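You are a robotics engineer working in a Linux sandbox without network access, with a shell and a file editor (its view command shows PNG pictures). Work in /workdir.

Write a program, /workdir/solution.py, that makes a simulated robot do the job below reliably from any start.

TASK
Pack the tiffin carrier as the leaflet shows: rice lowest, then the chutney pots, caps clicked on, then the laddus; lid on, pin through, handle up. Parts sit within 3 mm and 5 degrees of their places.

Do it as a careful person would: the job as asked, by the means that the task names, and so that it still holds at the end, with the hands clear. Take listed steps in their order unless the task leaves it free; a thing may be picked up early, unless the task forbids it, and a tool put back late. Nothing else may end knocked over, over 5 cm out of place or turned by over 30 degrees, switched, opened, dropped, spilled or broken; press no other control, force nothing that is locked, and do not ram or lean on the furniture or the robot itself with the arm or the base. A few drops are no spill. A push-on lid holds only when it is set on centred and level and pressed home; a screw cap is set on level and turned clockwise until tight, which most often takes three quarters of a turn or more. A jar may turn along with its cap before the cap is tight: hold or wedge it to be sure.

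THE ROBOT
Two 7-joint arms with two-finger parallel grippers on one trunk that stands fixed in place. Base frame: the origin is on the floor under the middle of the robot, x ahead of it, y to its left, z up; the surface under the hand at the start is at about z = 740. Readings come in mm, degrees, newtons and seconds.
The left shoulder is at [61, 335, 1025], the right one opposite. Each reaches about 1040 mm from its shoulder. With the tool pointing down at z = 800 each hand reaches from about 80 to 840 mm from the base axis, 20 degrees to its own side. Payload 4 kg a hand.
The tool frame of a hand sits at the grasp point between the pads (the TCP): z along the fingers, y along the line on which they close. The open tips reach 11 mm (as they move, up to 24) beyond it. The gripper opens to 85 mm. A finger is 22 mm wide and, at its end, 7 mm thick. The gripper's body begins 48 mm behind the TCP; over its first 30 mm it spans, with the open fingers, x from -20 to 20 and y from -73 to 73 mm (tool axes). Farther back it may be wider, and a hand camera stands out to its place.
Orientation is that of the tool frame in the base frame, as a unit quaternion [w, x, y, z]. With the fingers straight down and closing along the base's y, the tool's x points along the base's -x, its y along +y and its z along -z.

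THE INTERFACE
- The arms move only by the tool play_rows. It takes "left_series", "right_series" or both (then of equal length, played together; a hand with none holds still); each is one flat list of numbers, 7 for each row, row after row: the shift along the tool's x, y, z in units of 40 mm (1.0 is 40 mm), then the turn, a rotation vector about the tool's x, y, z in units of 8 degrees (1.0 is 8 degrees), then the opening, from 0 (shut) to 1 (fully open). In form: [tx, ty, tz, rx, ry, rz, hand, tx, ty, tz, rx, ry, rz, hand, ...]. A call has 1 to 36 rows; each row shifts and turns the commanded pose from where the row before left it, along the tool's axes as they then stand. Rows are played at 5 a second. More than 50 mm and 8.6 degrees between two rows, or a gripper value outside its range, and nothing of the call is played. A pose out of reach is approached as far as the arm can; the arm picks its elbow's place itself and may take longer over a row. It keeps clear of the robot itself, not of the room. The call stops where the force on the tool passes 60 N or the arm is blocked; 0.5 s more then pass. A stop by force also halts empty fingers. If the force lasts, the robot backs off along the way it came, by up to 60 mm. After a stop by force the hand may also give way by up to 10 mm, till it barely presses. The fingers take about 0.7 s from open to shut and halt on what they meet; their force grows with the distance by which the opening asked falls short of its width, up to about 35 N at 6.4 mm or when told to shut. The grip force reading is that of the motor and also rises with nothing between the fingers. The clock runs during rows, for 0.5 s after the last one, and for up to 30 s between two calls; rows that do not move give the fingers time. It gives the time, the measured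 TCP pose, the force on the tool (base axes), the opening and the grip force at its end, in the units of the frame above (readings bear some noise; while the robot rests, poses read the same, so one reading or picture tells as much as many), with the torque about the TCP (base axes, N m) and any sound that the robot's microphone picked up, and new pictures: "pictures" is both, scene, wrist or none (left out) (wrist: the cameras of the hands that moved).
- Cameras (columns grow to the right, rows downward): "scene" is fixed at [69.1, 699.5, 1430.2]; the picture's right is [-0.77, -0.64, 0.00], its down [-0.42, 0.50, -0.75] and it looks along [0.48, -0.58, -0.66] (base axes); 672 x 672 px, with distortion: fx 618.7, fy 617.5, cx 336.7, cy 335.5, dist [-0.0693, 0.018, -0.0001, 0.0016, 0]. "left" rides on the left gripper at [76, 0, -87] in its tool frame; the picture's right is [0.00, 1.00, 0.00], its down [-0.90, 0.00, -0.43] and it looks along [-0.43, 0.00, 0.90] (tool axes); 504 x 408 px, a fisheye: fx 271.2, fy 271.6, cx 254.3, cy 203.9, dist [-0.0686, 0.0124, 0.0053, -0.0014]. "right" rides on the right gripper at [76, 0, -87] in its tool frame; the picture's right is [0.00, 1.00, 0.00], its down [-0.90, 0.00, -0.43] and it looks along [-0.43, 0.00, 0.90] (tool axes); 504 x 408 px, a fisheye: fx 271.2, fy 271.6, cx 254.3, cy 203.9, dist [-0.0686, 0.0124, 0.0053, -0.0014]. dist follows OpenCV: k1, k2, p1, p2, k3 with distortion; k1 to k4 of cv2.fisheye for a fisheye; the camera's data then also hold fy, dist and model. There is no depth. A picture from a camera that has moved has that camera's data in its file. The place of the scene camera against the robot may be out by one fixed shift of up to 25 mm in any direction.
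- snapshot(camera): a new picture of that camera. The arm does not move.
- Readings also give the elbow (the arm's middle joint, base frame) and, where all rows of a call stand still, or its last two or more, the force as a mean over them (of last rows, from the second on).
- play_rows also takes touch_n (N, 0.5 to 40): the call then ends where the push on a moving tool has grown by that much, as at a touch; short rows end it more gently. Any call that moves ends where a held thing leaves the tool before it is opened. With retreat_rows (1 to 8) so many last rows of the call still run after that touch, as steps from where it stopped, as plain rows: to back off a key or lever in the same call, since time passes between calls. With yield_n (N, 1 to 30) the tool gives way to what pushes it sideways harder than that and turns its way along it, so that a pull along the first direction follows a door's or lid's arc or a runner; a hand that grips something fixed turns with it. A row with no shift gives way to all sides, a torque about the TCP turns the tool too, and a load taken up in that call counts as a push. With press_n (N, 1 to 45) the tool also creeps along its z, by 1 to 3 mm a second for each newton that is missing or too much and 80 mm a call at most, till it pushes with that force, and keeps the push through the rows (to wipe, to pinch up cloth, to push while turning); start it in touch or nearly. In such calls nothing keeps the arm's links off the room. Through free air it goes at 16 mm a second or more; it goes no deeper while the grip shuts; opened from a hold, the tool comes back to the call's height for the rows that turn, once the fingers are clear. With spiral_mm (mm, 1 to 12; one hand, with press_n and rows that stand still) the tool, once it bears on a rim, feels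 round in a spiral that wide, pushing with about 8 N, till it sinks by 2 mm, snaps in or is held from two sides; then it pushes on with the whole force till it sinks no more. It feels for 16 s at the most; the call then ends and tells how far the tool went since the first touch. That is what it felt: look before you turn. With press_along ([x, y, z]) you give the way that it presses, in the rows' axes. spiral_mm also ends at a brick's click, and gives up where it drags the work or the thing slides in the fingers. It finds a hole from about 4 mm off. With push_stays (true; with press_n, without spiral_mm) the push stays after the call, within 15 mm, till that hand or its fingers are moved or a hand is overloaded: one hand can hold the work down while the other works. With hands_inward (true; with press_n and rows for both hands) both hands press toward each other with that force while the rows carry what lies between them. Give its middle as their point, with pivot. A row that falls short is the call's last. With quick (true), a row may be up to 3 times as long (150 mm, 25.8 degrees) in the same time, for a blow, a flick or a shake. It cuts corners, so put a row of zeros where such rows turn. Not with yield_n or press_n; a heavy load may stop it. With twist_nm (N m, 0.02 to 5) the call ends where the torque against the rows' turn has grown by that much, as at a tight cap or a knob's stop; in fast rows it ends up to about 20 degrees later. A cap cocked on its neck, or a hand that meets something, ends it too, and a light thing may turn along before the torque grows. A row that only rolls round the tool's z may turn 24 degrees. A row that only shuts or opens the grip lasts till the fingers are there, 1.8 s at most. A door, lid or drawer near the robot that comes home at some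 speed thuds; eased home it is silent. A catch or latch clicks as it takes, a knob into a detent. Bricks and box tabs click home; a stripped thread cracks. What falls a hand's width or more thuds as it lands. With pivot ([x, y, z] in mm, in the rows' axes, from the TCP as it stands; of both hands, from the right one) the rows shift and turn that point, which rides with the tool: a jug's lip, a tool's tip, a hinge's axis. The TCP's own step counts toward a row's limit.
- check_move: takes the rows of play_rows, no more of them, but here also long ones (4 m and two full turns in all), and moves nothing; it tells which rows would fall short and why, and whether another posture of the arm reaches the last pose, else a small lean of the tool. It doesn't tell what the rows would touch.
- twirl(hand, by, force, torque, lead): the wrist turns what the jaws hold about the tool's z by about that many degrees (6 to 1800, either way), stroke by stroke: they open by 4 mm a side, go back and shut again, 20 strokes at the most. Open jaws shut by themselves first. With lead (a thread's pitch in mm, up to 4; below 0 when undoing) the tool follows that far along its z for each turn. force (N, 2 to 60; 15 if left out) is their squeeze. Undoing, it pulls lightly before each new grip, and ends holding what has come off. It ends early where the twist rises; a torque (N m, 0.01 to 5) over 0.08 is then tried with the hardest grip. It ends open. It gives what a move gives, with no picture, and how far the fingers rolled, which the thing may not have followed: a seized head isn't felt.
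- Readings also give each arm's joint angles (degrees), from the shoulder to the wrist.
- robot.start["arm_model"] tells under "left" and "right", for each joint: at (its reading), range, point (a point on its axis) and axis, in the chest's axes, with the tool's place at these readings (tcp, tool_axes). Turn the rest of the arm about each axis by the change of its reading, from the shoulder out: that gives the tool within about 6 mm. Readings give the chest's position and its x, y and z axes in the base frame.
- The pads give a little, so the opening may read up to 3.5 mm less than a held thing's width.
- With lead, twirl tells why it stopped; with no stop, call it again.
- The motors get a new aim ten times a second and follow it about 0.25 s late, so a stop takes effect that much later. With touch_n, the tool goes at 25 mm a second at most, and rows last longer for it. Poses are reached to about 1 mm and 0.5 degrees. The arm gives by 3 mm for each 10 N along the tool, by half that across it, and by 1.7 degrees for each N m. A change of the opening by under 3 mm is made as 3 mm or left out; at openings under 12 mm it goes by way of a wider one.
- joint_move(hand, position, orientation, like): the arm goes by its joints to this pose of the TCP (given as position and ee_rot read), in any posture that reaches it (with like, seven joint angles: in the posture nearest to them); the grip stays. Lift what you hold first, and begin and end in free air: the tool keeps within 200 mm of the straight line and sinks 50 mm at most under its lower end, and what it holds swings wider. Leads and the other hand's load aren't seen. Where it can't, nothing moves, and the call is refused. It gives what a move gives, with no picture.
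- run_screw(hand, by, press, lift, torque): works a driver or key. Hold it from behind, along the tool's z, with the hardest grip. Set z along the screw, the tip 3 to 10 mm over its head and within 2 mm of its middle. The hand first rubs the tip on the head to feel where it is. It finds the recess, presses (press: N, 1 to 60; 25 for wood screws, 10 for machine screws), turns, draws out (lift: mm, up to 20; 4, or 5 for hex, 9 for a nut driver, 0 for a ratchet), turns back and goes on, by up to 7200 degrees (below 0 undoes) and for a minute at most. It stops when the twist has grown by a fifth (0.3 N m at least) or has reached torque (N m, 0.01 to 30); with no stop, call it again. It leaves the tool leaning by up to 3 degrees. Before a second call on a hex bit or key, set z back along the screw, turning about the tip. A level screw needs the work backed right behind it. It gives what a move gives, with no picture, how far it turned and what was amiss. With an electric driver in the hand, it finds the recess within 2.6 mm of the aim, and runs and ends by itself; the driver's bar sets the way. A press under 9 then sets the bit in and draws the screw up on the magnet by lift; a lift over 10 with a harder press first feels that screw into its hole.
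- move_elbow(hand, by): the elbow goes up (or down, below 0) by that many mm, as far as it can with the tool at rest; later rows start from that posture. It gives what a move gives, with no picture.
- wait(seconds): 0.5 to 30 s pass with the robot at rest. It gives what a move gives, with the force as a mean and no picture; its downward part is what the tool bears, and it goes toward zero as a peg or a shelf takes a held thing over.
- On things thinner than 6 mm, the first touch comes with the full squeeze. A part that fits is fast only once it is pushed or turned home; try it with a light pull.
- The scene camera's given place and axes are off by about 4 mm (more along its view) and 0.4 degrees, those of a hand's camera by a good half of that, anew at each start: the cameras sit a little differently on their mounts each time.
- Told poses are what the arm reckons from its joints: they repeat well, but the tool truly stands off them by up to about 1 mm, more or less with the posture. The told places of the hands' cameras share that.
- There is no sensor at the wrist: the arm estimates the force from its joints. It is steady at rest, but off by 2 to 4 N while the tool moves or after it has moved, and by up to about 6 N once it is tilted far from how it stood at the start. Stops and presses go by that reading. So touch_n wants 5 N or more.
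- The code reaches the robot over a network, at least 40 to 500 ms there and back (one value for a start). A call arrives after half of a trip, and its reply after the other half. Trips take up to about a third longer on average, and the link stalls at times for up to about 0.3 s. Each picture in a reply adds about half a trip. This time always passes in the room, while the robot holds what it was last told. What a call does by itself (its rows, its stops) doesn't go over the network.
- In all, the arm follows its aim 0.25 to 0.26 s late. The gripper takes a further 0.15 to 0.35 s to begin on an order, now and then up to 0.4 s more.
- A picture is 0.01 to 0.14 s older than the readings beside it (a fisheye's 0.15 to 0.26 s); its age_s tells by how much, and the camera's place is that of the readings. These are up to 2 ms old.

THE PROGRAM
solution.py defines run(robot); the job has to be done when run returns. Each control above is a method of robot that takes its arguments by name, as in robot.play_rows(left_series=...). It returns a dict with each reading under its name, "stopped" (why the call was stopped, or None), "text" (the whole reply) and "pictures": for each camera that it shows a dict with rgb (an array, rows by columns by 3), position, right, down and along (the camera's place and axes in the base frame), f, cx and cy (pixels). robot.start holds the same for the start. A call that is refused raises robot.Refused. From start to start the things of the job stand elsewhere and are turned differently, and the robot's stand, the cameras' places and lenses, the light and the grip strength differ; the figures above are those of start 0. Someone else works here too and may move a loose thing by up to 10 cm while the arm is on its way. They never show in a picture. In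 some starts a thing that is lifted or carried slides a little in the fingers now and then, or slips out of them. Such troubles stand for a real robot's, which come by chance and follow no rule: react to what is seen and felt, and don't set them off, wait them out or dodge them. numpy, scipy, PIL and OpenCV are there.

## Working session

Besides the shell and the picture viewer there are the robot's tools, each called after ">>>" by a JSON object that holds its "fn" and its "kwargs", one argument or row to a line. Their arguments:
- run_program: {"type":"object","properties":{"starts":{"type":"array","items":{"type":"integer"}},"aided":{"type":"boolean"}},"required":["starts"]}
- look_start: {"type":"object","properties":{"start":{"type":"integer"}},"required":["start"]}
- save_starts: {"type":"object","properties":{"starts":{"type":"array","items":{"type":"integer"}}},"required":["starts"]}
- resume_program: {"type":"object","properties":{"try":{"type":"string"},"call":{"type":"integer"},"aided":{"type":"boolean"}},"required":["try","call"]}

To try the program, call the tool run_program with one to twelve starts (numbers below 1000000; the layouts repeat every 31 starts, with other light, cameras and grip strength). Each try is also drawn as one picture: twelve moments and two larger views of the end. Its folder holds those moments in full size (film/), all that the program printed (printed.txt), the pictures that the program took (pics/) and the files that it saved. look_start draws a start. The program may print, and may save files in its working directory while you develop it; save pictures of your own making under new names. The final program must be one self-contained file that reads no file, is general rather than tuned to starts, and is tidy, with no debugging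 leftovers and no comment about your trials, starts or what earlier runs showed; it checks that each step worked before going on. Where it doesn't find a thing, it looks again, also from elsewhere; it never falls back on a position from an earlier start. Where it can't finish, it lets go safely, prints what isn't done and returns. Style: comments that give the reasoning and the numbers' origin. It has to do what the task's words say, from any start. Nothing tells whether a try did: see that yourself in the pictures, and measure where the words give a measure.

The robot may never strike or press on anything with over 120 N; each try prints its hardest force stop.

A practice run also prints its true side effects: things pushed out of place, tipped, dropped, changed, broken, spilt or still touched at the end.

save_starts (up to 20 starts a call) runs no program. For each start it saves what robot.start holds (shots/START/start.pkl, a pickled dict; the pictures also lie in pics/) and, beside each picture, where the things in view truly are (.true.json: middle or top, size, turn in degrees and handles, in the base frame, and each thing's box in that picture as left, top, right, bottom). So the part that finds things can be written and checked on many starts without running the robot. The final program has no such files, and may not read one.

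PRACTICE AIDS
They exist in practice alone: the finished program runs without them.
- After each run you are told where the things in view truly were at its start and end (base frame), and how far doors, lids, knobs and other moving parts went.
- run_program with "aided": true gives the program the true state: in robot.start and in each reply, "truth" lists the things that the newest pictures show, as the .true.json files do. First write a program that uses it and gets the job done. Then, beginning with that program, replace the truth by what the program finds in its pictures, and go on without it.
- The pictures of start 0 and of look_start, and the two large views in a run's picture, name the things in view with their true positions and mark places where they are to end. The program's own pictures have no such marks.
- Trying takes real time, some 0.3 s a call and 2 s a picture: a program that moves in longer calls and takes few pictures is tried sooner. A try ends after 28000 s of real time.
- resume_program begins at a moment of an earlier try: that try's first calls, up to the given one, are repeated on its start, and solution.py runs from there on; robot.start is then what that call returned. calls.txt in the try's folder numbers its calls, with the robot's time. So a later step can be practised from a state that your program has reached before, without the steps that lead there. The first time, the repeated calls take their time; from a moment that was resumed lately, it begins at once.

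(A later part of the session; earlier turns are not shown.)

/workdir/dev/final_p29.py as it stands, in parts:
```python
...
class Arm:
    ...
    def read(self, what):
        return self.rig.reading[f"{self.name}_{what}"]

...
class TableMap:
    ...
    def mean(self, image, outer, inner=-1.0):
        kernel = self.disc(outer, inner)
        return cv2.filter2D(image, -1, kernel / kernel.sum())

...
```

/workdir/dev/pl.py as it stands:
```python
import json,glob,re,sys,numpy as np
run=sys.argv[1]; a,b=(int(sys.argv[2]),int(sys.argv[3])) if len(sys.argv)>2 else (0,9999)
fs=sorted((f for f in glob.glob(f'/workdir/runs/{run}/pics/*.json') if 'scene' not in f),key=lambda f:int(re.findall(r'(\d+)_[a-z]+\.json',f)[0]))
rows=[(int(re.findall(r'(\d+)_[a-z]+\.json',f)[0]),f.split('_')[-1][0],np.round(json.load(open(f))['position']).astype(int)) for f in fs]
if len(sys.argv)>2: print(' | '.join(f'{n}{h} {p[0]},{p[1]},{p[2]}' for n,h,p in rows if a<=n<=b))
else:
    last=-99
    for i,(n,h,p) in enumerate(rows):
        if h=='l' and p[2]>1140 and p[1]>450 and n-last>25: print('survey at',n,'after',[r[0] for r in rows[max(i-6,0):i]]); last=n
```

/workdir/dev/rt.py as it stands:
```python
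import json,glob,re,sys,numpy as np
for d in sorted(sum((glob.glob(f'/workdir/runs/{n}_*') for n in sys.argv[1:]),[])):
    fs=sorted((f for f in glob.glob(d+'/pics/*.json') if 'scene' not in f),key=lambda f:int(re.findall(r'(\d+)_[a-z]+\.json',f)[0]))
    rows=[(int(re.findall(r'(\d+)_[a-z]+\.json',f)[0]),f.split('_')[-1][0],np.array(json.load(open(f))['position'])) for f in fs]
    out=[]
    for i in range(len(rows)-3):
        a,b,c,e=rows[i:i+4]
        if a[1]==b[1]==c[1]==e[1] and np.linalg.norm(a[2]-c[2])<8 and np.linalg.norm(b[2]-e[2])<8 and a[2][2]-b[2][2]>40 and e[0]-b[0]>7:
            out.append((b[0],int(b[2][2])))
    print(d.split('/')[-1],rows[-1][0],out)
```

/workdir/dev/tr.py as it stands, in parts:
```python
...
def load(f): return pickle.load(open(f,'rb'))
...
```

>>> {"fn": "run_program", "kwargs": {
  "starts": [939,972,1004,1037,1070,1102]
}}

```text
start 939: the program ran to its end; ended at 1594 s after 602 calls; force stops 0; side effects: none; picture: runs/049_start939/film.png
truly, at the start (base frame, mm): tiffin frame middle [596.0, 58.0, 843.0], turned 87.0 degrees; rice tier middle [454.0, 295.0, 767.0], turned 41.0 degrees; tiffin tier middle [682.0, 288.0, 767.0], turned -86.0 degrees; tiffin tier middle [669.0, 470.0, 767.0], turned -101.0 degrees; chutney pot middle [439.0, -108.0, 755.0], turned -165.0 degrees; chutney pot middle [758.0, 61.0, 755.0], turned 157.0 degrees; chutney pot middle [430.0, -368.0, 755.0], turned -113.0 degrees; laddu middle [750.0, -71.0, 759.0], turned 29.0 degrees; laddu middle [457.0, -178.0, 759.0], turned -15.0 degrees; laddu middle [539.0, -292.0, 759.0], turned 89.0 degrees; laddu middle [658.0, -298.0, 759.0], turned 146.0 degrees; tiffin lid middle [479.0, 517.0, 755.0], turned 83.0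 degrees; locking pin middle [833.0, -163.0, 746.0], turned -105.0 degrees; blue pot cap middle [800.0, -302.0, 745.0], turned 13.0 degrees; blue pot cap middle [439.0, 49.0, 745.0], turned 103.0 degrees; blue pot cap middle [440.0, -282.0, 745.0], turned 133.0 degrees
truly, at the end (base frame, mm): tiffin frame middle [595.0, 6.0, 843.0], turned -72.0 degrees; rice tier middle [595.0, 6.0, 770.0], turned -33.0 degrees; tiffin tier middle [595.0, 5.0, 870.0], turned 73.0 degrees; tiffin tier middle [595.0, 5.0, 820.0], turned -110.0 degrees; tiffin lid middle [596.0, 6.0, 908.0], turned 65.0 degrees; locking pin middle [595.0, 6.0, 927.0], turned -72.0 degrees

start 972: the program ran to its end; ended at 1318 s after 543 calls; force stops 0; side effects: none; picture: runs/049_start972/film.png
truly, at the start (base frame, mm): tiffin frame middle [586.0, 74.0, 843.0], turned 121.0 degrees; rice tier middle [457.0, 286.0, 767.0], turned -91.0 degrees; tiffin tier middle [628.0, 297.0, 767.0], turned -91.0 degrees; tiffin tier middle [706.0, 487.0, 767.0], turned -72.0 degrees; chutney pot middle [533.0, -271.0, 755.0], turned 173.0 degrees; chutney pot middle [420.0, 28.0, 755.0], turned -75.0 degrees; chutney pot middle [478.0, -187.0, 755.0], turned 61.0 degrees; laddu middle [770.0, 178.0, 759.0], turned -27.0 degrees; laddu middle [652.0, -278.0, 759.0], turned 73.0 degrees; laddu middle [586.0, -108.0, 759.0], turned -43.0 degrees; laddu middle [572.0, -424.0, 759.0], turned -50.0 degrees; tiffin lid middle [506.0, 494.0, 755.0], turned -99.0 degrees; locking pin middle [735.0, -15.0, 746.0], turned -87.0 degrees; blue pot cap middle [489.0, -91.0, 745.0], turned -81.0 degrees; blue pot cap middle [447.0, -293.0, 745.0], turned 173.0 degrees; blue pot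 cap middle [488.0, -415.0, 745.0], turned 65.0 degrees
truly, at the end (base frame, mm): tiffin frame middle [571.0, 66.0, 843.0], turned -69.0 degrees; rice tier middle [571.0, 66.0, 770.0], turned -160.0 degrees; tiffin tier middle [572.0, 66.0, 870.0], turned 97.0 degrees; tiffin tier middle [572.0, 66.0, 820.0], turned -76.0 degrees; tiffin lid middle [572.0, 66.0, 908.0], turned -114.0 degrees; locking pin middle [571.0, 65.0, 927.0], turned -68.0 degrees
truly, parts that move: tiffin handle turns from -100 (shut) to 0 (open) degrees: -100 at the start, -100 to 2 on the way, 2 at the end

start 1004: the program ran to its end; ended at 1737 s after 678 calls; force stops 0; side effects: none; picture: runs/049_start1004/film.png
truly, at the start (base frame, mm): tiffin frame middle [637.0, 45.0, 843.0], turned -102.0 degrees; rice tier middle [527.0, 245.0, 767.0], turned -89.0 degrees; tiffin tier middle [689.0, 247.0, 767.0], turned -86.0 degrees; tiffin tier middle [695.0, 427.0, 767.0], turned -89.0 degrees; chutney pot middle [490.0, -101.0, 755.0], turned 116.0 degrees; chutney pot middle [585.0, -124.0, 755.0], turned 82.0 degrees; chutney pot middle [833.0, -103.0, 755.0], turned 99.0 degrees; laddu middle [488.0, -23.0, 759.0], turned 166.0 degrees; laddu middle [651.0, -350.0, 759.0], turned 168.0 degrees; laddu middle [721.0, -86.0, 759.0], turned -101.0 degrees; laddu middle [741.0, -362.0, 759.0], turned 88.0 degrees; tiffin lid middle [504.0, 436.0, 755.0], turned 46.0 degrees; locking pin middle [637.0, -272.0, 746.0], turned -17.0 degrees; blue pot cap middle [487.0, -182.0, 745.0], turned 163.0 degrees; blue pot cap middle [484.0, -288.0, 745.0], turned 41.0 degrees; blue pot cap middle [494.0, -399.0, 745.0], turned -71.0 degrees
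truly, at the end (base frame, mm): tiffin frame middle [582.0, 34.0, 843.0], turned -83.0 degrees; rice tier middle [583.0, 35.0, 770.0], turned -161.0 degrees; tiffin tier middle [582.0, 34.0, 870.0], turned 23.0 degrees; tiffin tier middle [583.0, 35.0, 820.0], turned -6.0 degrees; tiffin lid middle [582.0, 34.0, 908.0], turned 18.0 degrees; locking pin middle [582.0, 35.0, 927.0], turned -83.0 degrees
the laddu is no longer where it was

start 1037: the program ran to its end; ended at 1798 s after 746 calls; force stops 0; side effects: none; picture: runs/049_start1037/film.png
truly, at the start (base frame, mm): tiffin frame middle [605.0, 113.0, 843.0], turned -95.0 degrees; rice tier middle [537.0, 300.0, 767.0], turned -96.0 degrees; tiffin tier middle [717.0, 287.0, 767.0], turned -87.0 degrees; tiffin tier middle [714.0, 478.0, 767.0], turned -97.0 degrees; chutney pot middle [742.0, 30.0, 755.0], turned 118.0 degrees; chutney pot middle [782.0, -285.0, 755.0], turned -126.0 degrees; chutney pot middle [589.0, -252.0, 755.0], turned 51.0 degrees; laddu middle [536.0, -8.0, 759.0], turned 88.0 degrees; laddu middle [889.0, -102.0, 759.0], turned 13.0 degrees; laddu middle [586.0, -81.0, 759.0], turned -51.0 degrees; laddu middle [701.0, -280.0, 759.0], turned 161.0 degrees; tiffin lid middle [500.0, 562.0, 755.0], turned 50.0 degrees; locking pin middle [507.0, -190.0, 746.0], turned -92.0 degrees; blue pot cap middle [458.0, -68.0, 745.0], turned -60.0 degrees; blue pot cap middle [595.0, -350.0, 745.0], turned 28.0 degrees; blue pot cap middle [458.0, -249.0, 745.0], turned -158.0 degrees
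truly, at the end (base frame, mm): tiffin frame middle [522.0, 108.0, 843.0], turned -76.0 degrees; rice tier middle [523.0, 109.0, 770.0], turned 103.0 degrees; tiffin tier middle [522.0, 107.0, 870.0], turned 8.0 degrees; tiffin tier middle [523.0, 108.0, 820.0], turned -40.0 degrees; tiffin lid middle [522.0, 107.0, 908.0], turned 29.0 degrees; locking pin middle [523.0, 108.0, 927.0], turned -76.0 degrees
truly, parts that move: tiffin handle turns from -100 (shut) to 0 (open) degrees: -100 at the start, -100 to 1.3 on the way, 1.3 at the end
the right arm was stopped in row 10 (right hand): the held thing left the tool

start 1070: the program ran to its end; ended at 2177 s after 883 calls; force stops 0; side effects: none; picture: runs/049_start1070/film.png
truly, at the start (base frame, mm): tiffin frame middle [519.0, 59.0, 843.0], turned -70.0 degrees; rice tier middle [454.0, 268.0, 767.0], turned -137.0 degrees; tiffin tier middle [645.0, 270.0, 767.0], turned -84.0 degrees; tiffin tier middle [667.0, 453.0, 767.0], turned -100.0 degrees; chutney pot middle [702.0, -223.0, 755.0], turned -49.0 degrees; chutney pot middle [657.0, 76.0, 755.0], turned -163.0 degrees; chutney pot middle [478.0, -111.0, 755.0], turned 34.0 degrees; laddu middle [500.0, -201.0, 759.0], turned -53.0 degrees; laddu middle [564.0, -374.0, 759.0], turned 15.0 degrees; laddu middle [590.0, -97.0, 759.0], turned -96.0 degrees; laddu middle [658.0, -308.0, 759.0], turned 83.0 degrees; tiffin lid middle [428.0, 546.0, 755.0], turned -168.0 degrees; locking pin middle [780.0, 13.0, 746.0], turned 55.0 degrees; blue pot cap middle [600.0, -224.0, 745.0], turned 110.0 degrees; blue pot cap middle [469.0, -286.0, 745.0], turned 34.0 degrees; blue pot cap middle [461.0, -404.0, 745.0], turned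 -3.0 degrees
truly, at the end (base frame, mm): tiffin frame middle [509.0, 50.0, 843.0], turned -69.0 degrees; rice tier middle [509.0, 50.0, 770.0], turned 165.0 degrees; tiffin tier middle [509.0, 50.0, 870.0], turned 91.0 degrees; tiffin tier middle [510.0, 50.0, 820.0], turned -106.0 degrees; tiffin lid middle [508.0, 50.0, 908.0], turned 175.0 degrees; locking pin middle [509.0, 50.0, 927.0], turned -69.0 degrees
not found: lid
the right arm was stopped in row 9 (right hand): the held thing left the tool
the left arm was stopped in row 10 (left hand): the held thing left the tool

start 1102: the program ran to its end; ended at 2208 s after 845 calls; force stops 0; side effects: none; picture: runs/049_start1102/film.png
truly, at the start (base frame, mm): tiffin frame middle [482.0, 83.0, 843.0], turned -17.0 degrees; rice tier middle [459.0, 300.0, 767.0], turned -111.0 degrees; tiffin tier middle [717.0, 97.0, 767.0], turned -168.0 degrees; tiffin tier middle [656.0, 384.0, 767.0], turned 114.0 degrees; chutney pot middle [523.0, -50.0, 755.0], turned -90.0 degrees; chutney pot middle [485.0, -346.0, 755.0], turned 149.0 degrees; chutney pot middle [477.0, -161.0, 755.0], turned 49.0 degrees; laddu middle [658.0, 236.0, 759.0], turned 46.0 degrees; laddu middle [581.0, -110.0, 759.0], turned -167.0 degrees; laddu middle [583.0, -342.0, 759.0], turned 39.0 degrees; laddu middle [590.0, -224.0, 759.0], turned 80.0 degrees; tiffin lid middle [461.0, 526.0, 755.0], turned 19.0 degrees; locking pin middle [809.0, -94.0, 746.0], turned 128.0 degrees; blue pot cap middle [439.0, -73.0, 745.0], turned -16.0 degrees; blue pot cap middle [674.0, -364.0, 745.0], turned 173.0 degrees; blue pot cap middle [437.0, -257.0, 745.0], turned 92.0 degrees
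truly, at the end (base frame, mm): tiffin frame middle [510.0, 110.0, 843.0], turned -66.0 degrees; rice tier middle [511.0, 109.0, 770.0], turned -156.0 degrees; tiffin tier middle [511.0, 109.0, 870.0], turned -26.0 degrees; tiffin tier middle [511.0, 109.0, 820.0], turned -81.0 degrees; tiffin lid middle [510.0, 109.0, 908.0], turned 7.0 degrees; locking pin middle [511.0, 110.0, 927.0], turned -66.0 degrees
the left arm was stopped in row 7 (left hand): the held thing left the tool
the left arm was stopped in row 10 (left hand): the held thing left the tool
```

```bash
cd /workdir/dev; python3 ends.py 049; python3 rt.py 049; cat ends.py; python3 pl.py 049_start1070
```

```text
049_start1004 735 []
049_start1037 802 []
049_start1070 944 []
049_start1102 908 []
049_start939 658 []
049_start972 594 []
import sys,glob,re,numpy as np,cv2
rows=[]
for run in sorted(glob.glob(f'/workdir/runs/{sys.argv[1]}_start*')):
    fs=sorted((f for f in glob.glob(run+'/pics/*.png') if 'scene' not in f),key=lambda f:int(re.findall(r'(\d+)_[a-z]+\.png',f)[0]))
    a=cv2.imread(fs[-1])[20:380,72:432]; film=cv2.imread(run+'/film.png'); b=cv2.resize(film[600:1000,120:520],(360,360))
    a=a.copy(); cv2.putText(a,run.split('start')[-1],(5,20),0,0.7,(0,0,255),2); rows.append(np.vstack([a,b]))
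m=np.hstack(rows); cv2.imwrite('/workdir/v/m.png',cv2.resize(m,None,fx=0.75,fy=0.75,interpolation=cv2.INTER_AREA))
survey at 8 after [0, 0]
survey at 72 after [46, 49, 52, 60, 64, 67]
survey at 572 after [551, 554, 559, 561, 563, 570]
survey at 793 after [762, 775, 779, 783, 785, 787]
```

View /workdir/v/m.png

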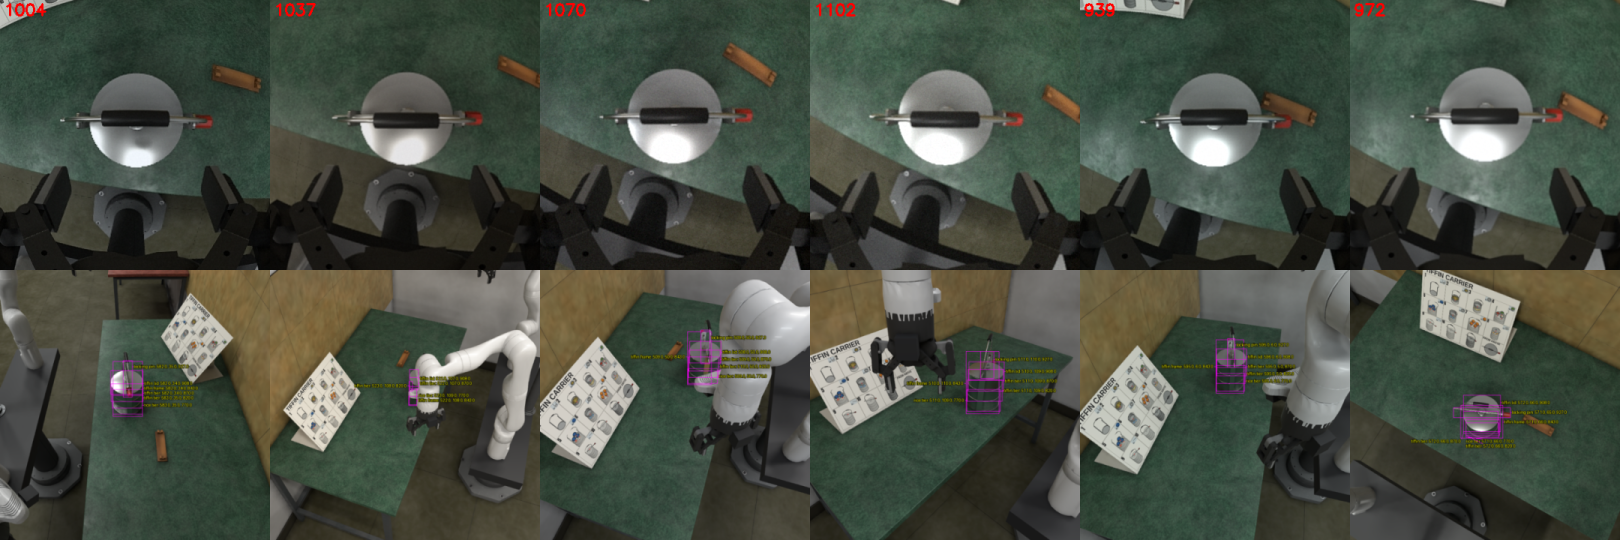

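>>> {"fn": "run_program", "kwargs": {
  "starts": [1135,1167,1199,1232,1264,1296]
}}

```text
start 1135: the program ran to its end; ended at 2702 s after 963 calls; force stops 0; side effects: none; picture: runs/050_start1135/film.png
truly, at the start (base frame, mm): tiffin frame middle [536.0, 0.0, 843.0], turned 0.0 degrees; rice tier middle [475.0, 174.0, 767.0], turned -80.0 degrees; tiffin tier middle [682.0, 184.0, 767.0], turned -85.0 degrees; tiffin tier middle [649.0, 376.0, 767.0], turned -100.0 degrees; chutney pot middle [436.0, -124.0, 755.0], turned 177.0 degrees; chutney pot middle [612.0, -402.0, 755.0], turned 158.0 degrees; chutney pot middle [438.0, -389.0, 755.0], turned 132.0 degrees; laddu middle [489.0, -477.0, 759.0], turned 91.0 degrees; laddu middle [720.0, -69.0, 759.0], turned -122.0 degrees; laddu middle [600.0, -140.0, 759.0], turned 160.0 degrees; laddu middle [852.0, -141.0, 759.0], turned -75.0 degrees; tiffin lid middle [463.0, 365.0, 755.0], turned -86.0 degrees; locking pin middle [540.0, -266.0, 746.0], turned 20.0 degrees; blue pot cap middle [678.0, 6.0, 745.0], turned -172.0 degrees; blue pot cap middle [467.0, -247.0, 745.0], turned -76.0 degrees; blue pot cap middle [528.0, -362.0, 745.0], turned -110.0 degrees
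truly, at the end (base frame, mm): tiffin frame middle [513.0, -11.0, 843.0], turned -70.0 degrees; rice tier middle [514.0, -12.0, 770.0], turned -105.0 degrees; tiffin lid middle [513.0, -11.0, 908.0], turned -102.0 degrees; locking pin middle [513.0, -13.0, 927.0], turned -70.0 degrees
something is in the way of the cap
the right arm was stopped in row 31 (right hand): the held thing left the tool
the fingers missed the pin
the right arm was stopped in row 19 (right hand): the held thing left the tool

start 1167: the program ran to its end; ended at 1693 s after 611 calls; force stops 0; side effects: none; picture: runs/050_start1167/film.png
truly, at the start (base frame, mm): tiffin frame middle [564.0, 107.0, 843.0], turned -92.0 degrees; rice tier middle [479.0, 332.0, 767.0], turned -78.0 degrees; tiffin tier middle [663.0, 281.0, 767.0], turned -98.0 degrees; tiffin tier middle [653.0, 475.0, 767.0], turned -97.0 degrees; chutney pot middle [429.0, 53.0, 755.0], turned 128.0 degrees; chutney pot middle [564.0, -79.0, 755.0], turned 81.0 degrees; chutney pot middle [864.0, -148.0, 755.0], turned 179.0 degrees; laddu middle [423.0, -84.0, 759.0], turned -131.0 degrees; laddu middle [647.0, -269.0, 759.0], turned -33.0 degrees; laddu middle [784.0, -34.0, 759.0], turned 27.0 degrees; laddu middle [559.0, -262.0, 759.0], turned 137.0 degrees; tiffin lid middle [471.0, 557.0, 755.0], turned 109.0 degrees; locking pin middle [627.0, -12.0, 746.0], turned -5.0 degrees; blue pot cap middle [620.0, -379.0, 745.0], turned 7.0 degrees; blue pot cap middle [534.0, -168.0, 745.0], turned 2.0 degrees; blue pot cap middle [488.0, -313.0, 745.0], turned -89.0 degrees
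truly, at the end (base frame, mm): tiffin frame middle [512.0, 126.0, 843.0], turned -72.0 degrees; tiffin lid middle [513.0, 126.0, 908.0], turned 91.0 degrees; locking pin middle [512.0, 126.0, 927.0], turned -71.0 degrees
truly, parts that move: tiffin handle turns from -100 (shut) to 0 (open) degrees: -100 at the start, -100 to 0.9 on the way, 0.9 at the end
the white pot is no longer where it was

start 1199: the program ran to its end; ended at 1724 s after 660 calls; force stops 0; side effects: none; picture: runs/050_start1199/film.png
truly, at the start (base frame, mm): tiffin frame middle [659.0, 60.0, 843.0], turned 93.0 degrees; rice tier middle [521.0, 257.0, 767.0], turned -89.0 degrees; tiffin tier middle [700.0, 238.0, 767.0], turned -84.0 degrees; tiffin tier middle [704.0, 411.0, 767.0], turned -91.0 degrees; chutney pot middle [563.0, -83.0, 755.0], turned -44.0 degrees; chutney pot middle [603.0, -194.0, 755.0], turned -79.0 degrees; chutney pot middle [715.0, -361.0, 755.0], turned 85.0 degrees; laddu middle [834.0, -136.0, 759.0], turned 31.0 degrees; laddu middle [531.0, 63.0, 759.0], turned 129.0 degrees; laddu middle [501.0, -308.0, 759.0], turned 160.0 degrees; laddu middle [860.0, -249.0, 759.0], turned -15.0 degrees; tiffin lid middle [496.0, 480.0, 755.0], turned 56.0 degrees; locking pin middle [864.0, 5.0, 746.0], turned 141.0 degrees; blue pot cap middle [471.0, -77.0, 745.0], turned -81.0 degrees; blue pot cap middle [583.0, -295.0, 745.0], turned -92.0 degrees; blue pot cap middle [469.0, -186.0, 745.0], turned -162.0 degrees
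truly, at the end (base frame, mm): tiffin frame middle [629.0, -39.0, 843.0], turned -86.0 degrees; rice tier middle [629.0, -40.0, 770.0], turned -164.0 degrees; tiffin tier middle [630.0, -39.0, 870.0], turned 10.0 degrees; tiffin tier middle [630.0, -39.0, 820.0], turned -21.0 degrees; tiffin lid middle [630.0, -39.0, 908.0], turned 143.0 degrees; locking pin middle [630.0, -41.0, 927.0], turned -86.0 degrees

start 1232: the program ran to its end; ended at 1736 s after 652 calls; force stops 0; side effects: none; picture: runs/050_start1232/film.png
truly, at the start (base frame, mm): tiffin frame middle [599.0, 64.0, 843.0], turned -81.0 degrees; rice tier middle [474.0, 275.0, 767.0], turned -73.0 degrees; tiffin tier middle [650.0, 238.0, 767.0], turned -93.0 degrees; tiffin tier middle [650.0, 405.0, 767.0], turned -90.0 degrees; chutney pot middle [477.0, -193.0, 755.0], turned -31.0 degrees; chutney pot middle [425.0, 131.0, 755.0], turned 58.0 degrees; chutney pot middle [586.0, -163.0, 755.0], turned -117.0 degrees; laddu middle [571.0, -310.0, 759.0], turned 76.0 degrees; laddu middle [817.0, 17.0, 759.0], turned 49.0 degrees; laddu middle [489.0, -374.0, 759.0], turned -58.0 degrees; laddu middle [415.0, -376.0, 759.0], turned 34.0 degrees; tiffin lid middle [466.0, 538.0, 755.0], turned -119.0 degrees; locking pin middle [773.0, -197.0, 746.0], turned -135.0 degrees; blue pot cap middle [528.0, -79.0, 745.0], turned -174.0 degrees; blue pot cap middle [672.0, -351.0, 745.0], turned -75.0 degrees; blue pot cap middle [488.0, -298.0, 745.0], turned -75.0 degrees
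truly, at the end (base frame, mm): tiffin frame middle [567.0, 49.0, 843.0], turned -81.0 degrees; rice tier middle [567.0, 50.0, 770.0], turned -157.0 degrees; tiffin tier middle [567.0, 49.0, 870.0], turned 52.0 degrees; tiffin tier middle [568.0, 49.0, 820.0], turned 33.0 degrees; tiffin lid middle [568.0, 49.0, 908.0], turned -146.0 degrees; locking pin middle [567.0, 49.0, 927.0], turned -81.0 degrees
truly, parts that move: tiffin handle turns from -100 (shut) to 0 (open) degrees: -100 at the start, -100 to 1.4 on the way, 1.4 at the end

start 1264: the program ran to its end; ended at 1496 s after 595 calls; force stops 0; side effects: none; picture: runs/050_start1264/film.png
truly, at the start (base frame, mm): tiffin frame middle [603.0, 45.0, 843.0], turned -91.0 degrees; rice tier middle [477.0, 256.0, 767.0], turned -95.0 degrees; tiffin tier middle [649.0, 238.0, 767.0], turned -93.0 degrees; tiffin tier middle [628.0, 453.0, 767.0], turned -71.0 degrees; chutney pot middle [424.0, 101.0, 755.0], turned 103.0 degrees; chutney pot middle [755.0, 32.0, 755.0], turned 85.0 degrees; chutney pot middle [624.0, -294.0, 755.0], turned 22.0 degrees; laddu middle [524.0, -221.0, 759.0], turned -60.0 degrees; laddu middle [602.0, -116.0, 759.0], turned -171.0 degrees; laddu middle [526.0, -357.0, 759.0], turned -141.0 degrees; laddu middle [669.0, -102.0, 759.0], turned 100.0 degrees; tiffin lid middle [443.0, 435.0, 755.0], turned 98.0 degrees; locking pin middle [837.0, -192.0, 746.0], turned -128.0 degrees; blue pot cap middle [428.0, 8.0, 745.0], turned -121.0 degrees; blue pot cap middle [529.0, -119.0, 745.0], turned -69.0 degrees; blue pot cap middle [468.0, -461.0, 745.0], turned 131.0 degrees
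truly, at the end (base frame, mm): tiffin frame middle [569.0, 51.0, 843.0], turned -82.0 degrees; rice tier middle [569.0, 51.0, 770.0], turned -177.0 degrees; tiffin tier middle [570.0, 52.0, 870.0], turned 52.0 degrees; tiffin tier middle [569.0, 52.0, 820.0], turned 64.0 degrees; tiffin lid middle [569.0, 51.0, 908.0], turned 70.0 degrees; locking pin middle [569.0, 50.0, 927.0], turned -81.0 degrees

start 1296: the program ran to its end; ended at 1391 s after 589 calls; force stops 0; side effects: none; picture: runs/050_start1296/film.png
truly, at the start (base frame, mm): tiffin frame middle [493.0, -507.0, 843.0], turned 26.0 degrees; rice tier middle [539.0, -266.0, 767.0], turned -133.0 degrees; tiffin tier middle [664.0, -397.0, 767.0], turned -148.0 degrees; tiffin tier middle [837.0, -276.0, 767.0], turned -126.0 degrees; chutney pot middle [612.0, -609.0, 755.0], turned -1.0 degrees; chutney pot middle [148.0, -733.0, 755.0], turned 80.0 degrees; chutney pot middle [341.0, -428.0, 755.0], turned -167.0 degrees; laddu middle [295.0, -651.0, 759.0], turned 150.0 degrees; laddu middle [203.0, -678.0, 759.0], turned -140.0 degrees; laddu middle [561.0, -769.0, 759.0], turned -28.0 degrees; laddu middle [219.0, -793.0, 759.0], turned -172.0 degrees; tiffin lid middle [683.0, -144.0, 755.0], turned -142.0 degrees; locking pin middle [366.0, -698.0, 762.0], turned -128.0 degrees; blue pot cap middle [430.0, -365.0, 745.0], turned -77.0 degrees; blue pot cap middle [95.0, -666.0, 745.0], turned 169.0 degrees; blue pot cap middle [232.0, -553.0, 745.0], turned 119.0 degrees
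truly, at the end (base frame, mm): tiffin frame middle [494.0, -503.0, 843.0], turned 97.0 degrees; rice tier middle [496.0, -503.0, 770.0], turned -120.0 degrees; tiffin tier middle [495.0, -503.0, 870.0], turned 164.0 degrees; tiffin tier middle [496.0, -503.0, 820.0], turned 64.0 degrees; tiffin lid middle [494.0, -502.0, 908.0], turned -88.0 degrees; locking pin middle [494.0, -501.0, 927.0], turned 96.0 degrees; tiffin handle middle [495.0, -503.0, 1025.0], turned to 0.5 degrees (shut -100.0, open 0.0); pin rest middle [366.0, -698.0, 752.0], turned -128.0 degrees
truly, parts that move: tiffin handle turns from -100 (shut) to 0 (open) degrees: 0.5 at the start, 0.5 to 0.5 on the way, 0.5 at the end
```

```bash
cd /workdir/dev; cmp final_p29.py /workdir/solution.py && echo same; python3 ends.py 050; python3 rt.py 050; python3 pl.py 050_start1135; cat /workdir/runs/050_start1135/pics/008_left.json; grep -l "Not done" /workdir/runs/0{49,50}_*/printed.txt; tail -22 s6.py
```

```text
same
050_start1135 1027 [(284, 949), (293, 949), (303, 949)]
050_start1167 667 []
050_start1199 718 []
050_start1232 710 []
050_start1264 648 [(321, 975)]
050_start1296 641 []
survey at 8 after [0, 0]
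survey at 332 after [300, 303, 309, 313, 320, 324]
survey at 538 after [517, 519, 523, 527, 529, 536]
survey at 887 after [851, 858, 869, 873, 877, 879]
survey at 945 after [919, 923, 928, 930, 932, 935]
{"position": [452.3, 486.7, 1147.9], "right": [0.3719, -0.9283, 0.0003], "down": [-0.9247, -0.3703, 0.0885], "along": [-0.0821, -0.0332, -0.9961], "f": 271.2, "cx": 254.3, "cy": 203.9, "fy": 271.6, "dist": [-0.0686, 0.0124, 0.0053, -0.0014], "model": "fisheye", "age_s": 0.227}            try:
                self.put_down()
                self.take_stock(self.survey())
                self.prepare()
                while self.todo:
                    self.step(self.todo[0])
                self.raise_handle()
            except Trouble as trouble:
                print(trouble)
                self.setbacks += not isinstance(trouble, Slip)  # slips come by chance, and are no fault of the way
        self.put_down()
        self.use(None)


def run(robot):
    job = Job(robot)
    try:
        job.run()
    except Trouble as trouble:
        print(trouble)
    if not job.finished:
        print("Not done:", ", ".join([STEPS[number].name for number in job.todo] + ["handle"]))
```

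View /workdir/v/m.png

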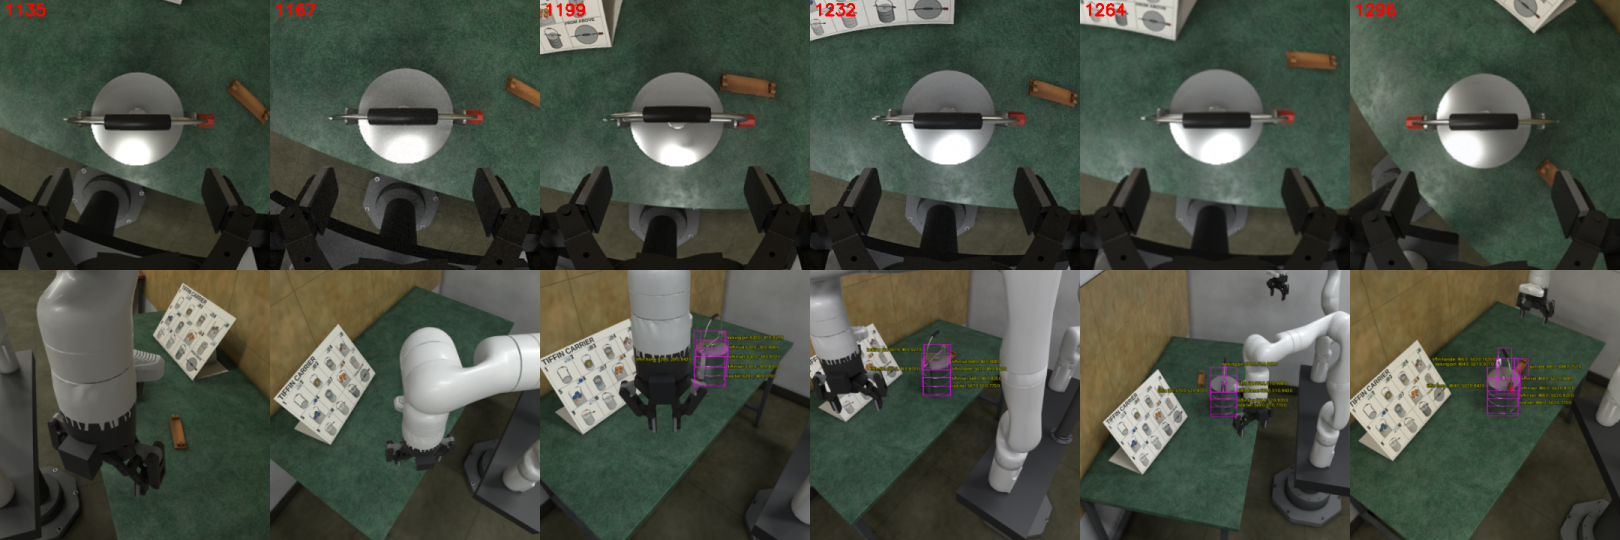

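```bash
cd /workdir/dev; cat > inner.py <<'EOF'
# independent check of caps and laddus from the last overview pictures of unaided runs
import json,glob,re,sys,numpy as np,cv2
from scipy.ndimage import map_coordinates,gaussian_filter
from scipy.optimize import minimize
END={'939':(595,6,-72),'972':(571,66,-69),'1004':(582,34,-83),'1037':(522,108,-76),'1070':(509,50,-69),'1102':(510,110,-66),
     '1135':(513,-11,-70),'1167':(512,126,-72),'1199':(629,-39,-86),'1232':(567,49,-81),'1264':(569,51,-82),'1296':(494,-503,97)}
try: END.update(json.load(open('end_more.json')))
except FileNotFoundError: pass
def proj(j,P):
    c=(P-j['position'])@np.array([j['right'],j['down'],j['along']]).T
    r=np.hypot(c[...,0],c[...,1]); t=np.arctan2(r,c[...,2]); k=j['dist']; td=t*(1+k[0]*t**2+k[1]*t**4+k[2]*t**6+k[3]*t**8)
    s=td/np.maximum(r,1e-9); return j['cx']+j['f']*c[...,0]*s,j['cy']+j['fy']*c[...,1]*s
S=0.5;N=361
def ortho(im,j,c,yaw,z):
    a=np.radians(yaw); g=(np.arange(N)-N//2)*S; x,y=np.meshgrid(g,-g)
    P=np.dstack([c[0]+x*np.cos(a)-y*np.sin(a),c[1]+x*np.sin(a)+y*np.cos(a),0*x+z]); u,v=proj(j,P)
    return cv2.remap(im,u.astype('f4'),v.astype('f4'),cv2.INTER_CUBIC)
def mask(o,what):
    b,g,r=(o.astype('f4')+4).transpose(2,0,1)
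    return (b/g>1.3)&(b/r>1.8) if what=='cap' else (r/g>1.35)&(g/b>1.7)
def circle(G,p0,r,span):
    th=np.radians(np.arange(0,360,3)); gy,gx=G; best=None
    for dx in np.arange(-span,span+.1,.25):
        for dy in np.arange(-span,span+.1,.25):
            u=N//2+(p0[0]+dx+r*np.cos(th))/S; v=N//2-(p0[1]+dy+r*np.sin(th))/S
            e=np.sqrt(np.abs(map_coordinates(gx,[v,u],order=1)*np.cos(th)-map_coordinates(gy,[v,u],order=1)*np.sin(th))).mean()
            if best is None or e>best[0]: best=(e,p0[0]+dx,p0[1]+dy)
    return np.array(best[1:])
tiles=[]
for d in sum((sorted(glob.glob(f'/workdir/runs/{n}_*')) for n in sys.argv[1:]),[]):
    st=d.split('start')[-1]; x,y,yaw=END[st]; out=st.ljust(5); col=[]
    fs=sorted((f for f in glob.glob(d+'/pics/*.json') if 'scene' not in f),key=lambda f:-int(re.findall(r'(\d+)_[a-z]+\.json',f)[0]))
    for what,z,zr,r,rad,slots in (('cap',832,847,36.5,26.5,(90,210,330)),('laddu',871,897,40,19.5,(45,135,225,315))):
        for f in fs:
            j=json.load(open(f)); p=j['position']
            if p[2]<1060 or np.hypot(p[0]-x,p[1]-y)>40 or j['along'][2]>-0.95: continue
            im=cv2.imread(f[:-4]+'png'); o=ortho(im,j,(x,y),yaw,z); m=mask(o,what)
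            P=[r*np.array([np.cos(np.radians(s)),np.sin(np.radians(s))]) for s in slots]
            if all(m[int(N//2-q[1]/S)-14:int(N//2-q[1]/S)+14,int(N//2+q[0]/S)-14:int(N//2+q[0]/S)+14].mean()>0.6 for q in P): break
        else: out+=f' {what}: none'; col.append(np.zeros((N,N,3),'u1')); continue
        R=ortho(im,j,(x,y),yaw,zr).mean(2); c=circle(np.gradient(gaussian_filter(np.log(R+10),1.2)),(0,0),69.5,7)
        G=np.gradient(gaussian_filter(m.astype('f4'),2.5)); e=[circle(G,c+q,rad,6)-c-q for q in P]
        out+=f" | {what}s pic{f.split('/')[-1][:-5]:>10} "+' '.join(f'{np.hypot(*v):.1f}' for v in e)
        o=np.ascontiguousarray(o)
        for q in P: cv2.circle(o,tuple(int(16*v) for v in (N//2+(c+q)[0]/S,N//2-(c+q)[1]/S)),int(16*rad/S),(255,255,255),1,cv2.LINE_AA,4)
        cv2.putText(o,st,(5,22),0,0.8,(0,0,255),2); col.append(o)
    print(out); tiles.append(np.vstack(col))
while len(tiles)%6: tiles.append(0*tiles[0])
m=np.vstack([np.hstack(tiles[i:i+6]) for i in range(0,len(tiles),6)]); cv2.imwrite('/workdir/v/m.png',cv2.resize(m,None,fx=.75,fy=.75,interpolation=cv2.INTER_AREA))
EOF
python3 inner.py 049 050
```

```text
1004  | caps pic 453_right 1.5 0.2 1.5 | laddus pic 638_right 1.1 0.8 1.6 1.2
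1037  | caps pic 498_right 0.8 2.3 2.3 | laddus pic 715_right 3.2 0.4 2.9 3.3
1070  | caps pic  490_left 3.1 6.5 3.9 | laddus pic 834_right 1.0 0.4 0.2 0.4
1102  | caps pic  483_left 1.1 3.0 2.2 | laddus pic 798_right 0.6 1.1 1.2 1.9
939   | caps pic 410_right 0.4 2.1 1.5 | laddus pic 571_right 1.5 1.3 1.1 1.9
972   | caps pic  392_left 1.0 1.1 1.0 | laddus pic  520_left 1.1 0.8 0.8 1.3
1135  | caps pic 684_right 0.6 2.5 2.7 | laddus pic 832_right 1.8 1.5 1.7 1.0
1167  | caps pic  429_left 1.2 1.5 1.7 | laddus pic  567_left 0.8 1.1 1.4 0.8
1199  | caps pic 450_right 1.0 1.8 2.7 | laddus pic 609_right 1.1 1.0 0.8 1.3
1232  | caps pic  400_left 0.5 2.2 2.5 | laddus pic  601_left 1.6 1.0 1.7 0.7
1264  | caps pic  424_left 0.5 1.5 3.2 | laddus pic  573_left 0.8 0.8 1.6 1.2
1296  | caps pic 385_right 1.3 0.8 2.3 | laddus pic 555_right 1.0 1.3 0.2 0.4
```

View /workdir/v/m.png

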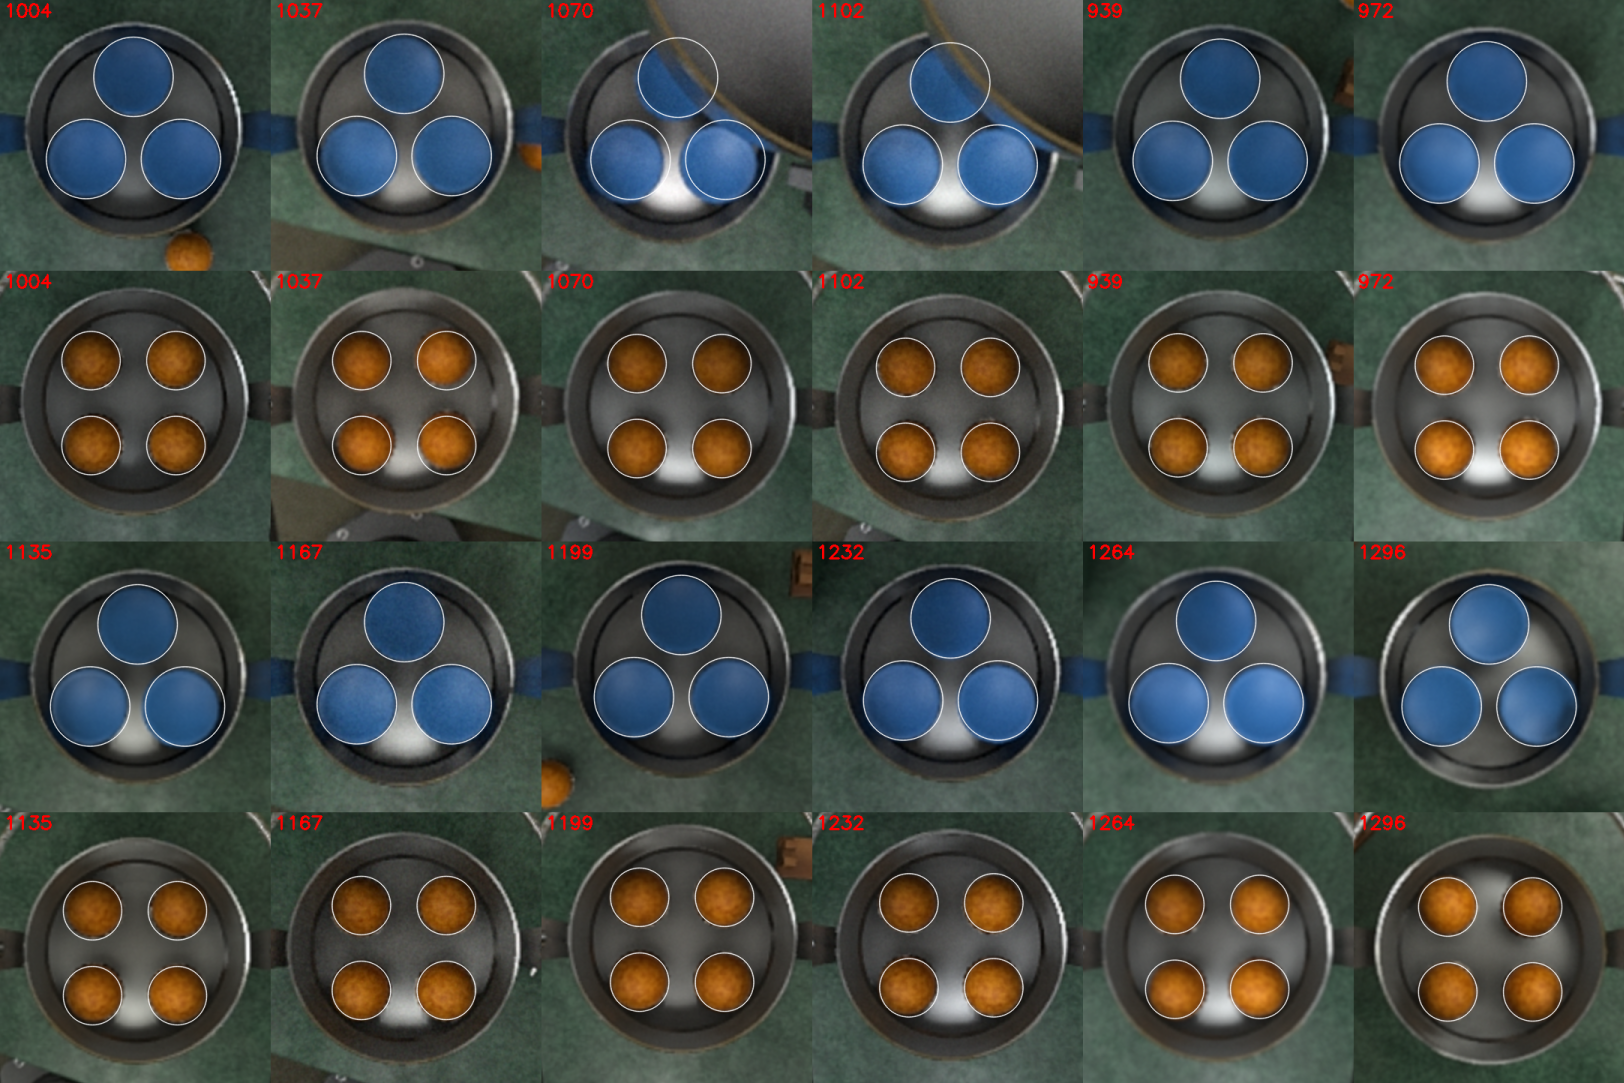

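```bash
cd /workdir/dev; python3 - <<'EOF'
s=open('inner.py').read()
s=s.replace("np.hypot(p[0]-x,p[1]-y)>40 or","np.hypot(p[0]-x,p[1]-y)>22 or")
s=s.replace("G=np.gradient(gaussian_filter(m.astype('f4'),2.5)); e=[circle(G,c+q,rad,6)-c-q for q in P]",
 "b_,g_,r_=o.astype('f4').transpose(2,0,1); G=np.gradient(gaussian_filter((b_-r_) if what=='cap' else (r_-b_),2)); e=[circle(G,c+q,rad,6)-c-q for q in P]")
s=s.replace("x,y,yaw=END[st];","x,y,yaw=END[d.split('/')[-1] if d.split('/')[-1] in END else st];")
open('inner.py','w').write(s)
import glob,pickle,json,re
more={}
for d in sorted(glob.glob('/workdir/runs/037_*')):
    for f in sorted(glob.glob(d+'/v*.pkl'),key=lambda f:-int(re.findall(r'v(\d+)\.pkl',f)[0])):
        T=[t for t in pickle.load(open(f,'rb'))['truth'] or [] if t['name']=='tiffin frame']
        if T: more[d.split('/')[-1]]=(*T[0]['centre'][:2],T[0]['yaw']); break
    print(d[-12:],open(d+'/printed.txt').read().strip().split('\n')[-1])
json.dump(more,open('end_more.json','w'))
EOF
python3 inner.py 037; python3 inner.py 049 050
```

```text
/037_start14 ric0.0 tie0.0 gre0.5 red1.4 whi1.5 cap0.6 cap1.2 cap0.6 tie1.0 lad1.2 lad0.4 lad1.2 lad0.4 lid1.0 pin1.4 real 1840s
/037_start16 ric0.0 tie1.0 gre0.9 red2.7 whi2.0 cap0.9 cap1.8 cap1.2 tie1.4 lad0.9 lad0.8 lad1.1 lad1.3 lid1.0 pin1.0 real 1798s
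/037_start17 ric1.4 tie1.4 gre1.4 red0.7 whi1.8 cap1.2 cap0.7 cap0.5 tie0.0t2 lad0.9 lad1.1 lad1.2 lad1.3 lid1.0 pin0.0 real 1851s
/037_start21 ric1.4 tie1.0 gre1.5 red0.8 whi1.3 cap1.5 cap0.6 cap1.0 tie2.0 lad0.3 lad2.2 lad0.8 lad1.2 lid0.0 pin0.0 real 1877s
/037_start25 ric1.0 tie1.0 gre0.4 red1.6 whi1.8 cap1.2 cap0.7 cap1.2 tie0.0 lad1.6 lad0.9 lad1.8 lad0.2 lid0.0 pin1.0 real 1259s
/037_start29 ric0.0 tie1.0 gre0.5 red1.3 whi0.2 cap0.6 cap1.1 cap1.5 tie1.4 lad0.9 lad0.3 lad0.7 lad1.3 lid0.0 pin0.0 real 2472s
14    | caps pic 506_right 3.8 4.0 4.8 | laddus pic 752_right 3.0 1.8 2.6 3.5
16    | caps pic  483_left 2.9 4.0 4.1 | laddus pic 686_right 1.2 1.8 3.0 2.7
17    | caps pic 583_right 1.9 2.0 1.0 | laddus pic 794_right 2.3 3.5 4.0 3.2
21    | caps pic 566_right 2.7 3.8 3.7 | laddus pic 790_right 0.9 2.6 1.8 0.7
25    | caps pic 364_right 0.5 0.8 0.6 | laddus pic 516_right 3.2 1.8 1.8 1.8
29    | caps pic 472_right 1.3 0.2 0.8 | laddus pic1133_right 1.3 0.6 1.0 0.6
1004  | caps pic 453_right 0.8 0.8 0.0 | laddus pic 638_right 1.2 0.9 2.2 2.0
1037  | caps pic 498_right 1.2 2.1 0.9 | laddus pic 715_right 3.1 0.4 3.4 3.9
1070  | caps pic  490_left 3.4 5.0 4.7 | laddus pic 834_right 0.8 0.5 0.8 0.2
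1102  | caps pic  483_left 1.5 2.2 2.5 | laddus pic 798_right 0.5 1.4 2.0 2.0
939   | caps pic 410_right 0.6 0.8 0.5 | laddus pic 571_right 0.9 1.8 1.7 1.8
972   | caps pic  392_left 0.2 0.4 0.4 | laddus pic  520_left 0.2 0.6 1.5 1.2
1135  | caps pic 684_right 0.8 0.8 3.2 | laddus pic 832_right 2.5 1.9 2.2 1.5
1167  | caps pic  429_left 0.5 0.4 0.6 | laddus pic  567_left 1.3 1.2 0.6 0.4
1199  | caps pic 450_right 0.0 1.0 1.5 | laddus pic 609_right 0.5 0.2 0.9 1.0
1232  | caps pic  400_left 1.2 1.2 2.4 | laddus pic  601_left 0.9 1.0 1.8 1.1
1264  | caps pic  424_left 0.6 1.2 1.7 | laddus pic  573_left 0.7 0.6 1.8 1.6
1296  | caps pic 385_right 0.2 0.4 1.6 | laddus pic 555_right 1.3 1.1 0.6 0.2
```

```bash
cd /workdir/dev; python3 - <<'EOF'
s=open('inner.py').read()
s=s.replace("tiles=[]\n",'''def concentric(L,r0,r1):
    th=np.radians(np.arange(0,360,3))[:,None]; r=np.arange(r0,r1,.5)[None]
    def cost(c):
        p=map_coordinates(L,[N//2-(c[1]+r*np.sin(th))/S,N//2+(c[0]+r*np.cos(th))/S],order=1)
        d=np.diff(p,axis=1); d/=np.linalg.norm(d,axis=1,keepdims=True)+.02
        return -(d.mean(0)**2).sum()
    g=min(((a,b) for a in np.arange(-7,7.1,1) for b in np.arange(-7,7.1,1)),key=cost)
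    return minimize(cost,g,method='Nelder-Mead',options=dict(initial_simplex=np.add(g,[(0,0),(.5,0),(0,.5)]))).x
tiles=[]
''')
s=s.replace("R=ortho(im,j,(x,y),yaw,zr).mean(2); c=circle(np.gradient(gaussian_filter(np.log(R+10),1.2)),(0,0),69.5,7)",
 "R=ortho(im,j,(x,y),yaw,zr-48).mean(2); c=concentric(gaussian_filter(np.log(R+10),1),*((58,66) if what=='cap' else (55,66)))")
s=s.replace("im=cv2.imread(f[:-4]+'png'); o=","im=cv2.imread(f[:-4]+'png')\n            if np.median(im[300:330,200:300].astype(int)@(-1,2,-1))<-99: continue\n            o=")
s=s.replace("p[2]<1060 or","p[2]<1116 or")
open('inner.py','w').write(s)
EOF
python3 inner.py 037; python3 inner.py 049 050
```

```text
14    | caps pic 506_right 2.3 2.5 3.2 | laddus pic 752_right 1.6 0.9 1.4 2.1
16    | caps pic  483_left 1.3 0.8 0.5 | laddus pic 686_right 1.7 0.8 2.0 2.5
17    | caps pic 583_right 1.3 0.6 0.7 | laddus pic 794_right 0.9 1.5 1.8 1.1
21    | caps pic 566_right 0.7 2.1 2.5 | laddus pic 790_right 1.2 1.1 0.8 1.5
25    | caps pic 364_right 0.8 1.7 1.0 | laddus pic 516_right 1.8 0.5 0.9 0.2
29    | caps pic 472_right 0.6 1.1 0.9 | laddus pic1133_right 0.7 0.9 1.2 0.6
1004  | caps pic 453_right 0.2 0.9 1.0 | laddus pic 638_right 0.8 0.8 1.0 0.8
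1037  | caps pic 498_right 2.5 3.4 1.4 | laddus pic 715_right 1.9 2.3 2.5 1.7
1070  | caps pic  490_left 1.5 2.9 2.7 | laddus pic 834_right 1.3 0.0 0.2 0.5
1102  | caps pic  483_left 0.9 0.0 1.2 | laddus pic 798_right 0.8 0.8 1.0 0.9
939   | caps pic 410_right 1.2 0.6 1.1 | laddus pic 571_right 1.1 0.4 0.8 1.2
972   | caps pic  392_left 0.6 0.4 0.8 | laddus pic  520_left 1.0 1.3 0.6 0.8
1135  | caps pic 684_right 2.1 1.6 4.0 | laddus pic 832_right 0.8 0.0 0.4 0.6
1167  | caps pic  429_left 0.7 0.7 0.6 | laddus pic  567_left 1.2 1.2 0.9 0.7
1199  | caps pic 450_right 0.5 1.2 1.8 | laddus pic 609_right 0.9 0.8 0.7 1.1
1232  | caps pic  400_left 1.9 2.0 3.2 | laddus pic  601_left 1.6 1.1 1.4 0.6
1264  | caps pic  424_left 0.6 1.6 2.0 | laddus pic  573_left 1.1 1.0 1.9 1.2
1296  | caps pic 385_right 0.0 0.4 1.3 | laddus pic 555_right 1.8 1.5 0.9 0.2
```

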